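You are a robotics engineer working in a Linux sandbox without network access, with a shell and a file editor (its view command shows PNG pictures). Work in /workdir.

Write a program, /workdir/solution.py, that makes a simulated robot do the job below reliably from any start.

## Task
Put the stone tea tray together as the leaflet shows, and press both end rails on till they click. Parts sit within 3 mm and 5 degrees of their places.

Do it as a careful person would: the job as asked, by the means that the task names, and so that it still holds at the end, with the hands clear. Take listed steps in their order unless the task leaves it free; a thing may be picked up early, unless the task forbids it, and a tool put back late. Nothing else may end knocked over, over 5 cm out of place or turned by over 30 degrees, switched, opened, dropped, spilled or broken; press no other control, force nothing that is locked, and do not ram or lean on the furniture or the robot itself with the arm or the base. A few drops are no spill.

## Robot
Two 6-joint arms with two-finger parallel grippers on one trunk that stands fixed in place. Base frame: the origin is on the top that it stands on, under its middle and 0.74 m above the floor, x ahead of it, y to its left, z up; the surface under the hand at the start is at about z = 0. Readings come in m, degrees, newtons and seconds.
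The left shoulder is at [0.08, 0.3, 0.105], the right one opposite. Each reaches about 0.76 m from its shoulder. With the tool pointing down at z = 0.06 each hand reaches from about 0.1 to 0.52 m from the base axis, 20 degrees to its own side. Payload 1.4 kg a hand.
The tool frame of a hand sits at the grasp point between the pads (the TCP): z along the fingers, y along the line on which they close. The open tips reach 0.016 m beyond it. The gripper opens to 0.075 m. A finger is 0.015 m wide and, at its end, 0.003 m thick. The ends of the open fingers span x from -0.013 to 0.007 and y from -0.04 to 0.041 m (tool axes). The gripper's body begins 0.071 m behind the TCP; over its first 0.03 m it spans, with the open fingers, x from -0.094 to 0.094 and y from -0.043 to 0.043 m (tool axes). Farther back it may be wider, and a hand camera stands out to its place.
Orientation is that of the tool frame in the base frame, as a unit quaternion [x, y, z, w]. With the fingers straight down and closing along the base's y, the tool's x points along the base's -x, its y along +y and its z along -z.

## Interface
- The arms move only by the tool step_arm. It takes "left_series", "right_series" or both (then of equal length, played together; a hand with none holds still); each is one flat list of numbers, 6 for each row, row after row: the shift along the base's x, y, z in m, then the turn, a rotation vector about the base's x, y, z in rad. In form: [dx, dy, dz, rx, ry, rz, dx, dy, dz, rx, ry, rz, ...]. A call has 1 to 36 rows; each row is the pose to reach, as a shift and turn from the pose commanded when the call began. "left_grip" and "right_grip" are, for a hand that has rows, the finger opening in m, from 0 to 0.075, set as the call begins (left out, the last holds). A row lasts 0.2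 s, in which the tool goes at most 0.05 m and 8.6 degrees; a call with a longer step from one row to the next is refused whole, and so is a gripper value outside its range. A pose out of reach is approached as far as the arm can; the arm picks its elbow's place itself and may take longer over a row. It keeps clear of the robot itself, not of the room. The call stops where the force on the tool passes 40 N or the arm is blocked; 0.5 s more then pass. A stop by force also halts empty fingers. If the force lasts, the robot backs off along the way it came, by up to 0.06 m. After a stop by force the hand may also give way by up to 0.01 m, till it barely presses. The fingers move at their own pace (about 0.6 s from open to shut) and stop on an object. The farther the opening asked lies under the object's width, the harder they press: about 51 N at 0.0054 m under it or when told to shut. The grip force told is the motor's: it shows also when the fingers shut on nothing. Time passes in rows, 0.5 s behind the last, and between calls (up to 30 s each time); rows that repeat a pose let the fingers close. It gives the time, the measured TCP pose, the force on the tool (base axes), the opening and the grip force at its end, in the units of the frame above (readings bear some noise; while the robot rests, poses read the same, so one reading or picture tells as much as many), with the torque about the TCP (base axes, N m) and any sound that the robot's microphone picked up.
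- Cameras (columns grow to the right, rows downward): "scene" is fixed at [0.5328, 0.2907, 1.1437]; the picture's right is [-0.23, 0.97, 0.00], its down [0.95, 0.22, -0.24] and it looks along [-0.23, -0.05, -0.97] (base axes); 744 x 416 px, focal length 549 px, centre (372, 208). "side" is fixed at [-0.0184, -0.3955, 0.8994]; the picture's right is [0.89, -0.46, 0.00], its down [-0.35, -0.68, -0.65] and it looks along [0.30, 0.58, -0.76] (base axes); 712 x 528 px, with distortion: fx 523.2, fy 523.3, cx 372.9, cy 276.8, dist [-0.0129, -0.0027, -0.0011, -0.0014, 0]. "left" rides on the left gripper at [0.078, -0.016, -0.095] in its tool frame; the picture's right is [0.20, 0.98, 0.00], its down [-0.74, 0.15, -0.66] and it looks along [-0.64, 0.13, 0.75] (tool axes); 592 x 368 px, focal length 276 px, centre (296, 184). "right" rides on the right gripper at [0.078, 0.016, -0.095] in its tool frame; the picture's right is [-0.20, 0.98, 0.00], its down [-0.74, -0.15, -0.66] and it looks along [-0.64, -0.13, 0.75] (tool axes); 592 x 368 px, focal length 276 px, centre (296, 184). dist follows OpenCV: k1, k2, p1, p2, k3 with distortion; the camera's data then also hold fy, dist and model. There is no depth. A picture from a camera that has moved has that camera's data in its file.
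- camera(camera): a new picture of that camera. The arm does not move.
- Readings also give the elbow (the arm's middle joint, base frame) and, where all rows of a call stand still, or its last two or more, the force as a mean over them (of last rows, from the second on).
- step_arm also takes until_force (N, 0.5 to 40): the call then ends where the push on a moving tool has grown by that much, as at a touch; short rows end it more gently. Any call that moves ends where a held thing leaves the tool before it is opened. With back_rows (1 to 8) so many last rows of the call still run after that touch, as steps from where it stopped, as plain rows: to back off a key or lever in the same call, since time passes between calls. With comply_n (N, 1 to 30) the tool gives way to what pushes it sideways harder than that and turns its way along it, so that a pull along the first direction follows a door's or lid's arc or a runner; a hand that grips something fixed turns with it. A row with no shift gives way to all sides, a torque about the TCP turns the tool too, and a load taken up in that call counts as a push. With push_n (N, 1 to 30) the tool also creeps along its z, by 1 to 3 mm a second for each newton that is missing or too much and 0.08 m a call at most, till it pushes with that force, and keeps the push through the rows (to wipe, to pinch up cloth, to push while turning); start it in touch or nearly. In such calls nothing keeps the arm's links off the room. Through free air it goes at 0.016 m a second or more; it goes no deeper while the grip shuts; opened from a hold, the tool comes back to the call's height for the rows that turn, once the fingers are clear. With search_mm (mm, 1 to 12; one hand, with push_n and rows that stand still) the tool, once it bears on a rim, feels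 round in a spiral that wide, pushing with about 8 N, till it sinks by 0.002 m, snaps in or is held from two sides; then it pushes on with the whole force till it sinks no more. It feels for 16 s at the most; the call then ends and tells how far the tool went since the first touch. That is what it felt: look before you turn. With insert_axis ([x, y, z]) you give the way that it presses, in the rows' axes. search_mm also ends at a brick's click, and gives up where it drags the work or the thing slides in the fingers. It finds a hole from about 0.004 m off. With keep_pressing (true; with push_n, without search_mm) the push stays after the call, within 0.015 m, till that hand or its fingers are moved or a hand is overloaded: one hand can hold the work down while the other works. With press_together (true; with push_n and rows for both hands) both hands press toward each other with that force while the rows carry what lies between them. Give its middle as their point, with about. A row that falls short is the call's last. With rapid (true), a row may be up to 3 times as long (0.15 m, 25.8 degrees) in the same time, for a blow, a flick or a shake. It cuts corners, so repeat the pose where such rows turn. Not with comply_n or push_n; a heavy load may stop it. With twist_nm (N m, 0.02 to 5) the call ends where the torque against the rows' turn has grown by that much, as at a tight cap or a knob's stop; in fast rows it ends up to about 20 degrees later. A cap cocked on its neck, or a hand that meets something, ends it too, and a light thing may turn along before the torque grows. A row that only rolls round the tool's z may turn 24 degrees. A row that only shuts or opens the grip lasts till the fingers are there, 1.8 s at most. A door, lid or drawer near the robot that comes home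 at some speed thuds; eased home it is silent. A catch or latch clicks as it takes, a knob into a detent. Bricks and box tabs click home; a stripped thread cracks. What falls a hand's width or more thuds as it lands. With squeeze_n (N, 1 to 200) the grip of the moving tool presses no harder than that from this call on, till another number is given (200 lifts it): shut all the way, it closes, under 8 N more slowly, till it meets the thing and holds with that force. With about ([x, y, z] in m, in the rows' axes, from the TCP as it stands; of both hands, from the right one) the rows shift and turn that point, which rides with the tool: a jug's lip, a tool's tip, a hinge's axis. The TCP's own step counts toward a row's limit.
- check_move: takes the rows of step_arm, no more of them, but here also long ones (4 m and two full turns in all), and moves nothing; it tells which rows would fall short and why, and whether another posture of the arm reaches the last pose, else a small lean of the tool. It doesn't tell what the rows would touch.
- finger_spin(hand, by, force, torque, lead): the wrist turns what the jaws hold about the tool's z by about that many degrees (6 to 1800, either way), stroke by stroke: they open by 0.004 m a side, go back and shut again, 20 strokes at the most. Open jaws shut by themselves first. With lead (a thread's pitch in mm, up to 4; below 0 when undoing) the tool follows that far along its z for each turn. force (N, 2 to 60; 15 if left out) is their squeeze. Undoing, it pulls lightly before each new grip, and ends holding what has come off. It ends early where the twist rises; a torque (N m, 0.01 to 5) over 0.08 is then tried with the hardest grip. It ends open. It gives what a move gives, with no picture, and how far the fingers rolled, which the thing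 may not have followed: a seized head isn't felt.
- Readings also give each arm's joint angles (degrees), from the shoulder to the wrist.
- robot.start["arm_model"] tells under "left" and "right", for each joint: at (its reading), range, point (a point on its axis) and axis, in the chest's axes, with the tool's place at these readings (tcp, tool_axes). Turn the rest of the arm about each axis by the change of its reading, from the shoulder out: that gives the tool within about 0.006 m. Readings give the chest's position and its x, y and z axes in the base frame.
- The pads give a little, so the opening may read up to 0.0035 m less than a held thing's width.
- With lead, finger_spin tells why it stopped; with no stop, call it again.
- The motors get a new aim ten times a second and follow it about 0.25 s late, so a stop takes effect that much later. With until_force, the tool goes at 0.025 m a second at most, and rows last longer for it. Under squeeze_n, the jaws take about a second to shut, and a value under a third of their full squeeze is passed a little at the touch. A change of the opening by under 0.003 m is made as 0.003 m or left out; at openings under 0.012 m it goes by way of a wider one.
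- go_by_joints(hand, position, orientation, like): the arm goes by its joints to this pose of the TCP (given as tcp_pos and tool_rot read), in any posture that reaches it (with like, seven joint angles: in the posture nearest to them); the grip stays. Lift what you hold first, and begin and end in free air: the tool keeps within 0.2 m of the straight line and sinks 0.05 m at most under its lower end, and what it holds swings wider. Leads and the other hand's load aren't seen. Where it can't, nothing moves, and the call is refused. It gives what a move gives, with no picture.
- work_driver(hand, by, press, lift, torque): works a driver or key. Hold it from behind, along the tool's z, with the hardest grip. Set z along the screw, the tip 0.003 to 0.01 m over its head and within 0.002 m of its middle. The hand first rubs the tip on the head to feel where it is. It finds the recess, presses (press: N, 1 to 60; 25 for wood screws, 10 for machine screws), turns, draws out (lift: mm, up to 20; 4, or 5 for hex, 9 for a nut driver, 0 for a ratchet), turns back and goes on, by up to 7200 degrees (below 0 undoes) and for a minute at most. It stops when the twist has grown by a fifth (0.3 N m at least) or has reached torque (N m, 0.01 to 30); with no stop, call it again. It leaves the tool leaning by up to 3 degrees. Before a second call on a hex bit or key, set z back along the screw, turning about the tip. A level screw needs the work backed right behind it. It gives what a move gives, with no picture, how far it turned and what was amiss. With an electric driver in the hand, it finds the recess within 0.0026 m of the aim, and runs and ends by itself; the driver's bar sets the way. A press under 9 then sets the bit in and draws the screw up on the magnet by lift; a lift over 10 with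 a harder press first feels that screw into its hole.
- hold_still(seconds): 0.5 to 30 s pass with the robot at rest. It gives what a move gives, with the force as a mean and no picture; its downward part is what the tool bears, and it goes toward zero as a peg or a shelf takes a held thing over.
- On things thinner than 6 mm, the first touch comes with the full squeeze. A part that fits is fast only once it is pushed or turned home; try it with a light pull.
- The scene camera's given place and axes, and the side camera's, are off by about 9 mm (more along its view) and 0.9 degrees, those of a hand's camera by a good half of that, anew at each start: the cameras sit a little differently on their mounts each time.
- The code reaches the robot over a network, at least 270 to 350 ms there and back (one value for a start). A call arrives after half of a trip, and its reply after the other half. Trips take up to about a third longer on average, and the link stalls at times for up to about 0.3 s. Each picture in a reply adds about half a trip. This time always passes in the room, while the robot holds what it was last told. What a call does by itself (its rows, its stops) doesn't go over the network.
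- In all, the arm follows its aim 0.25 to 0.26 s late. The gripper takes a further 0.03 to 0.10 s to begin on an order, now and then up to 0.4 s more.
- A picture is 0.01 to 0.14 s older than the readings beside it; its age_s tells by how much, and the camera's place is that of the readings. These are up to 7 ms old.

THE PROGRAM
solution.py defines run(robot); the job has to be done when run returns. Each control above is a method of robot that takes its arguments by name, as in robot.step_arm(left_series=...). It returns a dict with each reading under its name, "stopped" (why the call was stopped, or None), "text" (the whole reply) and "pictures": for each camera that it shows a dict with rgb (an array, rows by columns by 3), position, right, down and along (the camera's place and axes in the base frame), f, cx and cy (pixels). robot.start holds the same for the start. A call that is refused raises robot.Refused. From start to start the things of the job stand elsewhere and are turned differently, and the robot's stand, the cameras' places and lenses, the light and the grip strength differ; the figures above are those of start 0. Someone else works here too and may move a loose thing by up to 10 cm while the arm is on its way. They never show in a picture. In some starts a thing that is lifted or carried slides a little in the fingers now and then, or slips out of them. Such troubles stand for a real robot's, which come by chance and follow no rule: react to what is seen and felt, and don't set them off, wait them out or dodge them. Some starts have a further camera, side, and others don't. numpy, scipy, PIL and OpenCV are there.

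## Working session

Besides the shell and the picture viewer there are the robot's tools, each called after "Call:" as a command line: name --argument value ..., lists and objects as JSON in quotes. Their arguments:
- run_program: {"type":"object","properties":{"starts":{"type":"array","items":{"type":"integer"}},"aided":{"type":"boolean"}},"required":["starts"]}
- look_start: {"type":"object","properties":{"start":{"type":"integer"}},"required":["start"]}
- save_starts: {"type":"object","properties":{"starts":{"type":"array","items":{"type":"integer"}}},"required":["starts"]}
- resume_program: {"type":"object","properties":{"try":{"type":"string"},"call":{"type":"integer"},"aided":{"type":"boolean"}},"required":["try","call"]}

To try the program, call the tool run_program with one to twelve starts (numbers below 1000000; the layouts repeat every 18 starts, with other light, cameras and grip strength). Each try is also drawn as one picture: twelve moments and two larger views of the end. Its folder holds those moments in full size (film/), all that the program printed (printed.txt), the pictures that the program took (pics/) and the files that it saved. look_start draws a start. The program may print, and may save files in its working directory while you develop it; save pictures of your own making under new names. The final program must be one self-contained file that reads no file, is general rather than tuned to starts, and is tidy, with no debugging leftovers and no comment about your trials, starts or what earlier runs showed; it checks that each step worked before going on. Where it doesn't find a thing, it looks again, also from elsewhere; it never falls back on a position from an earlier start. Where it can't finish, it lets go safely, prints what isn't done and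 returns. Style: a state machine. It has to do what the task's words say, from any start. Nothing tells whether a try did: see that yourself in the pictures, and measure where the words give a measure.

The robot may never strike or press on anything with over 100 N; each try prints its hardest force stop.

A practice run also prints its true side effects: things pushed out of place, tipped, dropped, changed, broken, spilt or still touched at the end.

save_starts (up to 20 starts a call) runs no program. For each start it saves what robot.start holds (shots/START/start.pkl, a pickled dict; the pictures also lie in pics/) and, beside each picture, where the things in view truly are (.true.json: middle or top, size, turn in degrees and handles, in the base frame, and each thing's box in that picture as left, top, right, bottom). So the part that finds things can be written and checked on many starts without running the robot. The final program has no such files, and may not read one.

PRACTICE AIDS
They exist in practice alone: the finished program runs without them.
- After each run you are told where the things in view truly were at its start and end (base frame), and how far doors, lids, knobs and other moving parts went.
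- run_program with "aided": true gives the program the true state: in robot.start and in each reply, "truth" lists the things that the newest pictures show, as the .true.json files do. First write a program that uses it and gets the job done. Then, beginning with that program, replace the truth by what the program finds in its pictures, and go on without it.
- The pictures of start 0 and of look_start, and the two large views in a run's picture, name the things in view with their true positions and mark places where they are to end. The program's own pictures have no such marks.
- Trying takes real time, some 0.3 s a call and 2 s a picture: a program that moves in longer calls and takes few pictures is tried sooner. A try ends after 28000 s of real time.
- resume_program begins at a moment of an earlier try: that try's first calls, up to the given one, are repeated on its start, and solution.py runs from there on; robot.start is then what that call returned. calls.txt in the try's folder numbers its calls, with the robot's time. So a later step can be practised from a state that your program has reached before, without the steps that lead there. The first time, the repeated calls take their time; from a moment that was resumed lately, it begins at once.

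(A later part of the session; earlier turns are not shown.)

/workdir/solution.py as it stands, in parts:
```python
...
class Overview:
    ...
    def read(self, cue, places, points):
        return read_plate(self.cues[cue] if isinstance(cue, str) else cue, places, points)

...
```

View /workdir/viz/tray258.png

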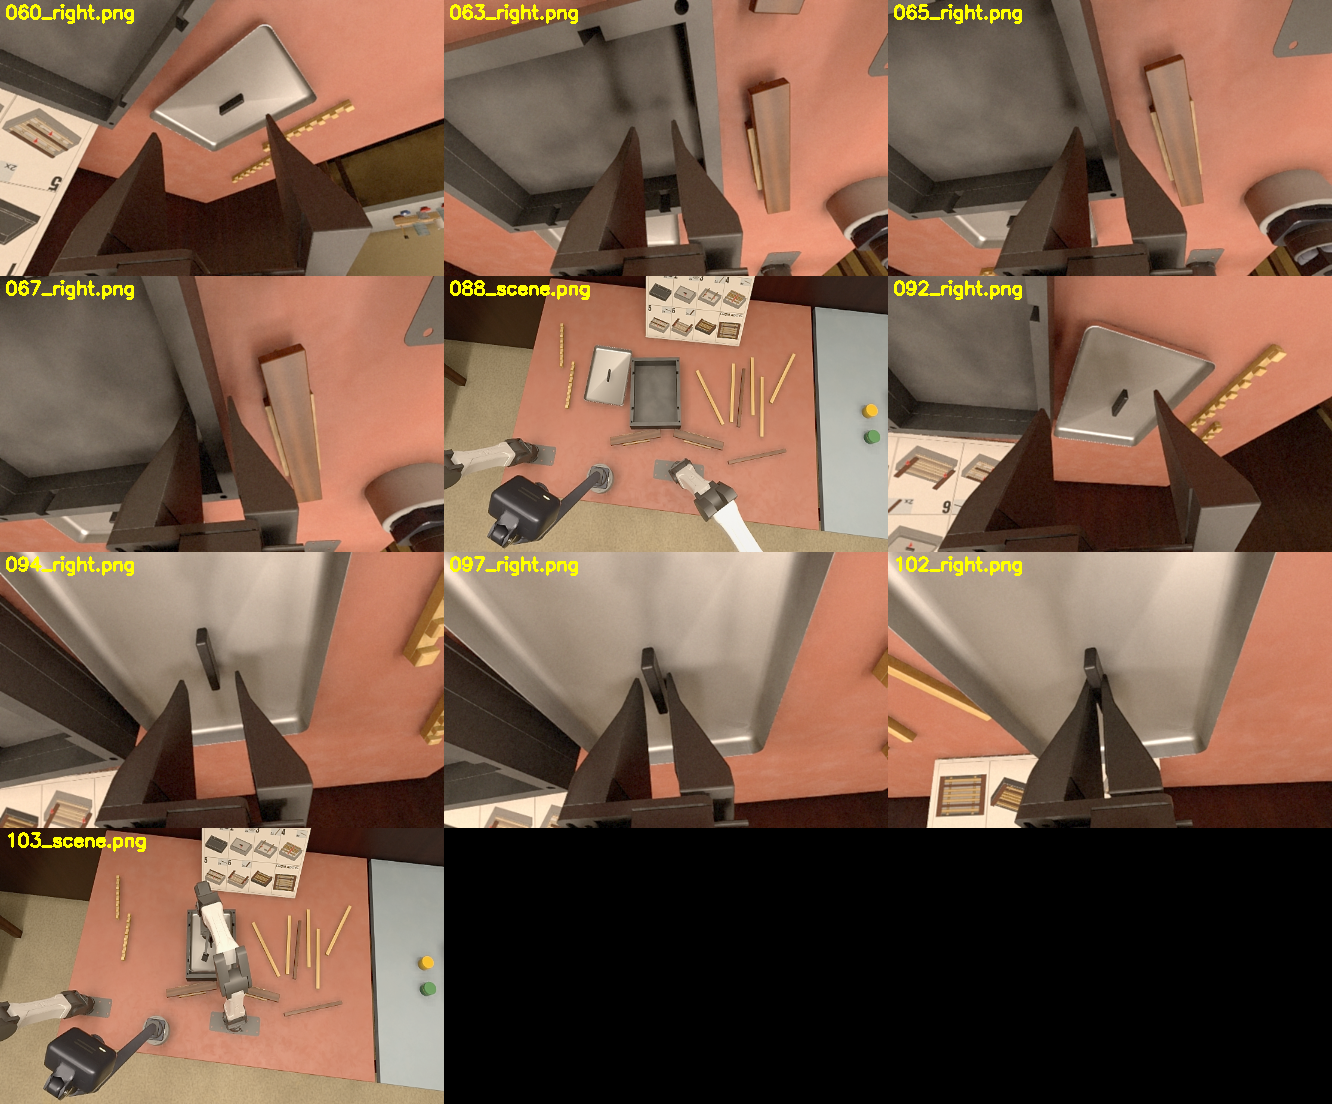

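```bash
cd /workdir; python3 - <<'EOF'
import re
src=open('/tmp/meas.py').read()
D="""258|339 -174 7|n 339 -173 18 7;b 270 -183 40 -173;b 409 -166 40 -173;p 337 -150 48 7;d 333 -125 48 7;p 348 -249 48 7;p 330 -100 48 7;p 342 -199 48 7;d 346 -224 48 -173;p 340 -174 48 7;r 220 -189 55 7;r 458 -160 55 7
400|385 112 -9|n 385 111 18 -9;b 316 123 40 171;b 455 102 40 171;p 382 88 48 171;d 377 63 48 171;p 374 38 48 -9;p 396 187 48 -9;p 385 112 48 171;d 392 162 48 171;p 388 137 48 171;r 504 93 55 -9;r 267 130 55 171
401|387 176 -90|n 386 176 18 -90;b 386 105 40 -90;b 387 245 40 89;p 412 175 48 -90;d 337 177 48 -90;p 462 176 48 -90;p 361 177 48 90;p 386 176 48 90;d 436 176 48 90;p 311 177 48 -90;r 388 296 55 -90;r 386 56 55 90
402|381 -205 6|n 381 -205 18 5;b 311 -212 40 -174;b 451 -198 40 -174;p 378 -181 48 6;d 375 -156 48 6;p 389 -280 48 6;p 373 -131 48 6;p 383 -230 48 6;d 386 -255 48 -174;p 381 -205 48 6;r 262 -217 55 6;r 501 -193 55 -174
403|367 240 -97|n 366 241 18 -97;b 375 310 40 83;b 358 171 40 83;p 392 237 48 -97;d 416 235 48 -97;p 441 231 48 -97;p 292 250 48 83;p 367 240 48 -97;d 317 247 48 -97;p 342 244 48 83;r 381 359 55 -97;r 352 121 55 83
404|405 174 -83|n 405 174 18 97;b 414 104 40 -83;b 396 243 40 -83;p 380 171 48 -83;d 455 180 48 -83;p 331 164 48 -83;p 480 184 48 97;p 405 173 48 -83;d 355 168 48 97;p 430 177 48 97;r 420 54 55 -83;r 390 293 55 97
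405|341 223 -108|n 340 223 18 72;b 361 290 40 -107;b 319 156 40 -107;p 364 215 48 73;d 387 208 48 73;p 412 201 48 73;p 268 246 48 -107;p 340 223 48 73;d 292 238 48 -107;p 316 230 48 -107;r 377 338 55 -107;r 304 109 55 72
406|414 157 86|n 414 158 18 -93;b 418 227 40 86;b 409 87 40 -93;p 439 156 48 -94;d 464 155 48 -94;p 488 153 48 86;p 338 163 48 -94;p 414 158 48 -94;d 364 161 48 86;p 389 160 48 86;r 421 277 55 -93;r 407 37 55 86
407|414 160 -91|n 414 159 18 89;b 413 90 40 89;b 415 230 40 89;p 489 158 48 -91;d 464 159 48 89;p 414 160 48 89;p 340 160 48 89;p 439 160 48 89;d 364 160 48 89;p 389 161 48 89;r 416 280 55 -91;r 412 40 55 89
408|432 169 -84|n 432 169 18 -84;b 439 99 40 96;b 424 239 40 -84;p 407 167 48 -84;d 482 174 48 -84;p 357 161 48 -84;p 456 172 48 -84;p 432 170 48 -84;d 382 164 48 96;p 506 176 48 -84;r 419 288 55 96;r 445 50 55 -84
409|411 151 -88|n 410 151 18 -88;b 408 221 40 -88;b 413 82 40 92;p 386 151 48 -88;d 360 151 48 92;p 335 150 48 -88;p 485 154 48 92;p 411 152 48 -88;d 460 153 48 92;p 436 153 48 92;r 414 31 55 92;r 407 271 55 92
410|363 148 177|n 362 147 18 -2;b 433 145 40 -3;b 292 150 40 178;p 361 123 48 178;d 359 98 48 178;p 359 73 48 -2;p 365 222 48 -2;p 362 148 48 178;d 364 197 48 178;p 363 173 48 178;r 482 142 55 177;r 243 153 55 -3"""
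exec(re.sub(r'D=""".*?"""','',src,flags=re.S))
EOF
md5sum solution.py /tmp/final_053.py runs/053_start410/solution.py; grep -n "open(\|pickle\|truth\|import " solution.py; grep -n -i "start [0-9]\|trial\|debug\|TODO\b" solution.py | grep -v "self.todo" | head
```

```text
258 worst mm (1.3, 'p') deg 0 unfilled 0
400 worst mm (1.3, 'b') deg 0 unfilled 0
401 worst mm (1.4, 'p') deg 1.0 unfilled 0
402 worst mm (1.1, 'd') deg 1.0 unfilled 0
403 worst mm (1.4, 'n') deg 0 unfilled 0
404 worst mm (1.0, 'r') deg 0 unfilled 0
405 worst mm (1.7, 'p') deg 1.0 unfilled 0
406 worst mm (1.5, 'p') deg 1.0 unfilled 0
407 worst mm (1.6, 'p') deg 0 unfilled 0
408 worst mm (1.0, 'p') deg 0 unfilled 0
409 worst mm (2.0, 'd') deg 0 unfilled 0
410 worst mm (2.1, 'p') deg 1.0 unfilled 0
1603537a232e357c2bf03b486f2e8104  solution.py
1603537a232e357c2bf03b486f2e8104  /tmp/final_053.py
1603537a232e357c2bf03b486f2e8104  runs/053_start410/solution.py
8:import itertools
9:from collections import defaultdict, namedtuple
10:from dataclasses import dataclass
12:import cv2
13:import numpy as np
14:from scipy.ndimage import gaussian_filter1d
15:from scipy.spatial.transform import Rotation
1559:        kind, planner, trials, views = self.kind, Planner(self.known), [(0, None, None)], self.views
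1568:                trials.append((worth, posture, found))
1569:        return max(trials, key=lambda trial: trial[0])
```

View /workdir/runs/053_start407/film.png

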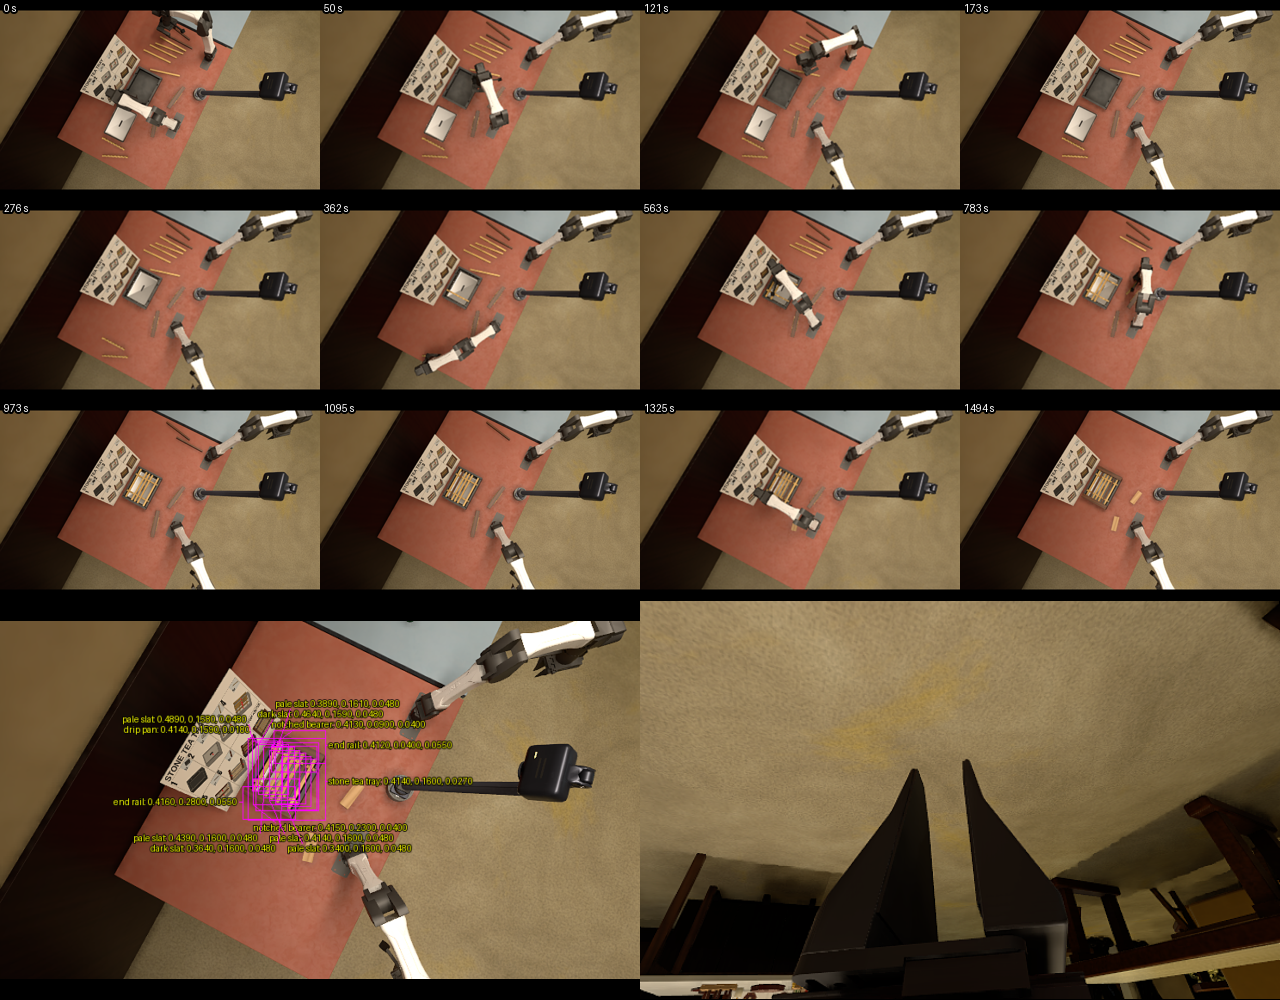

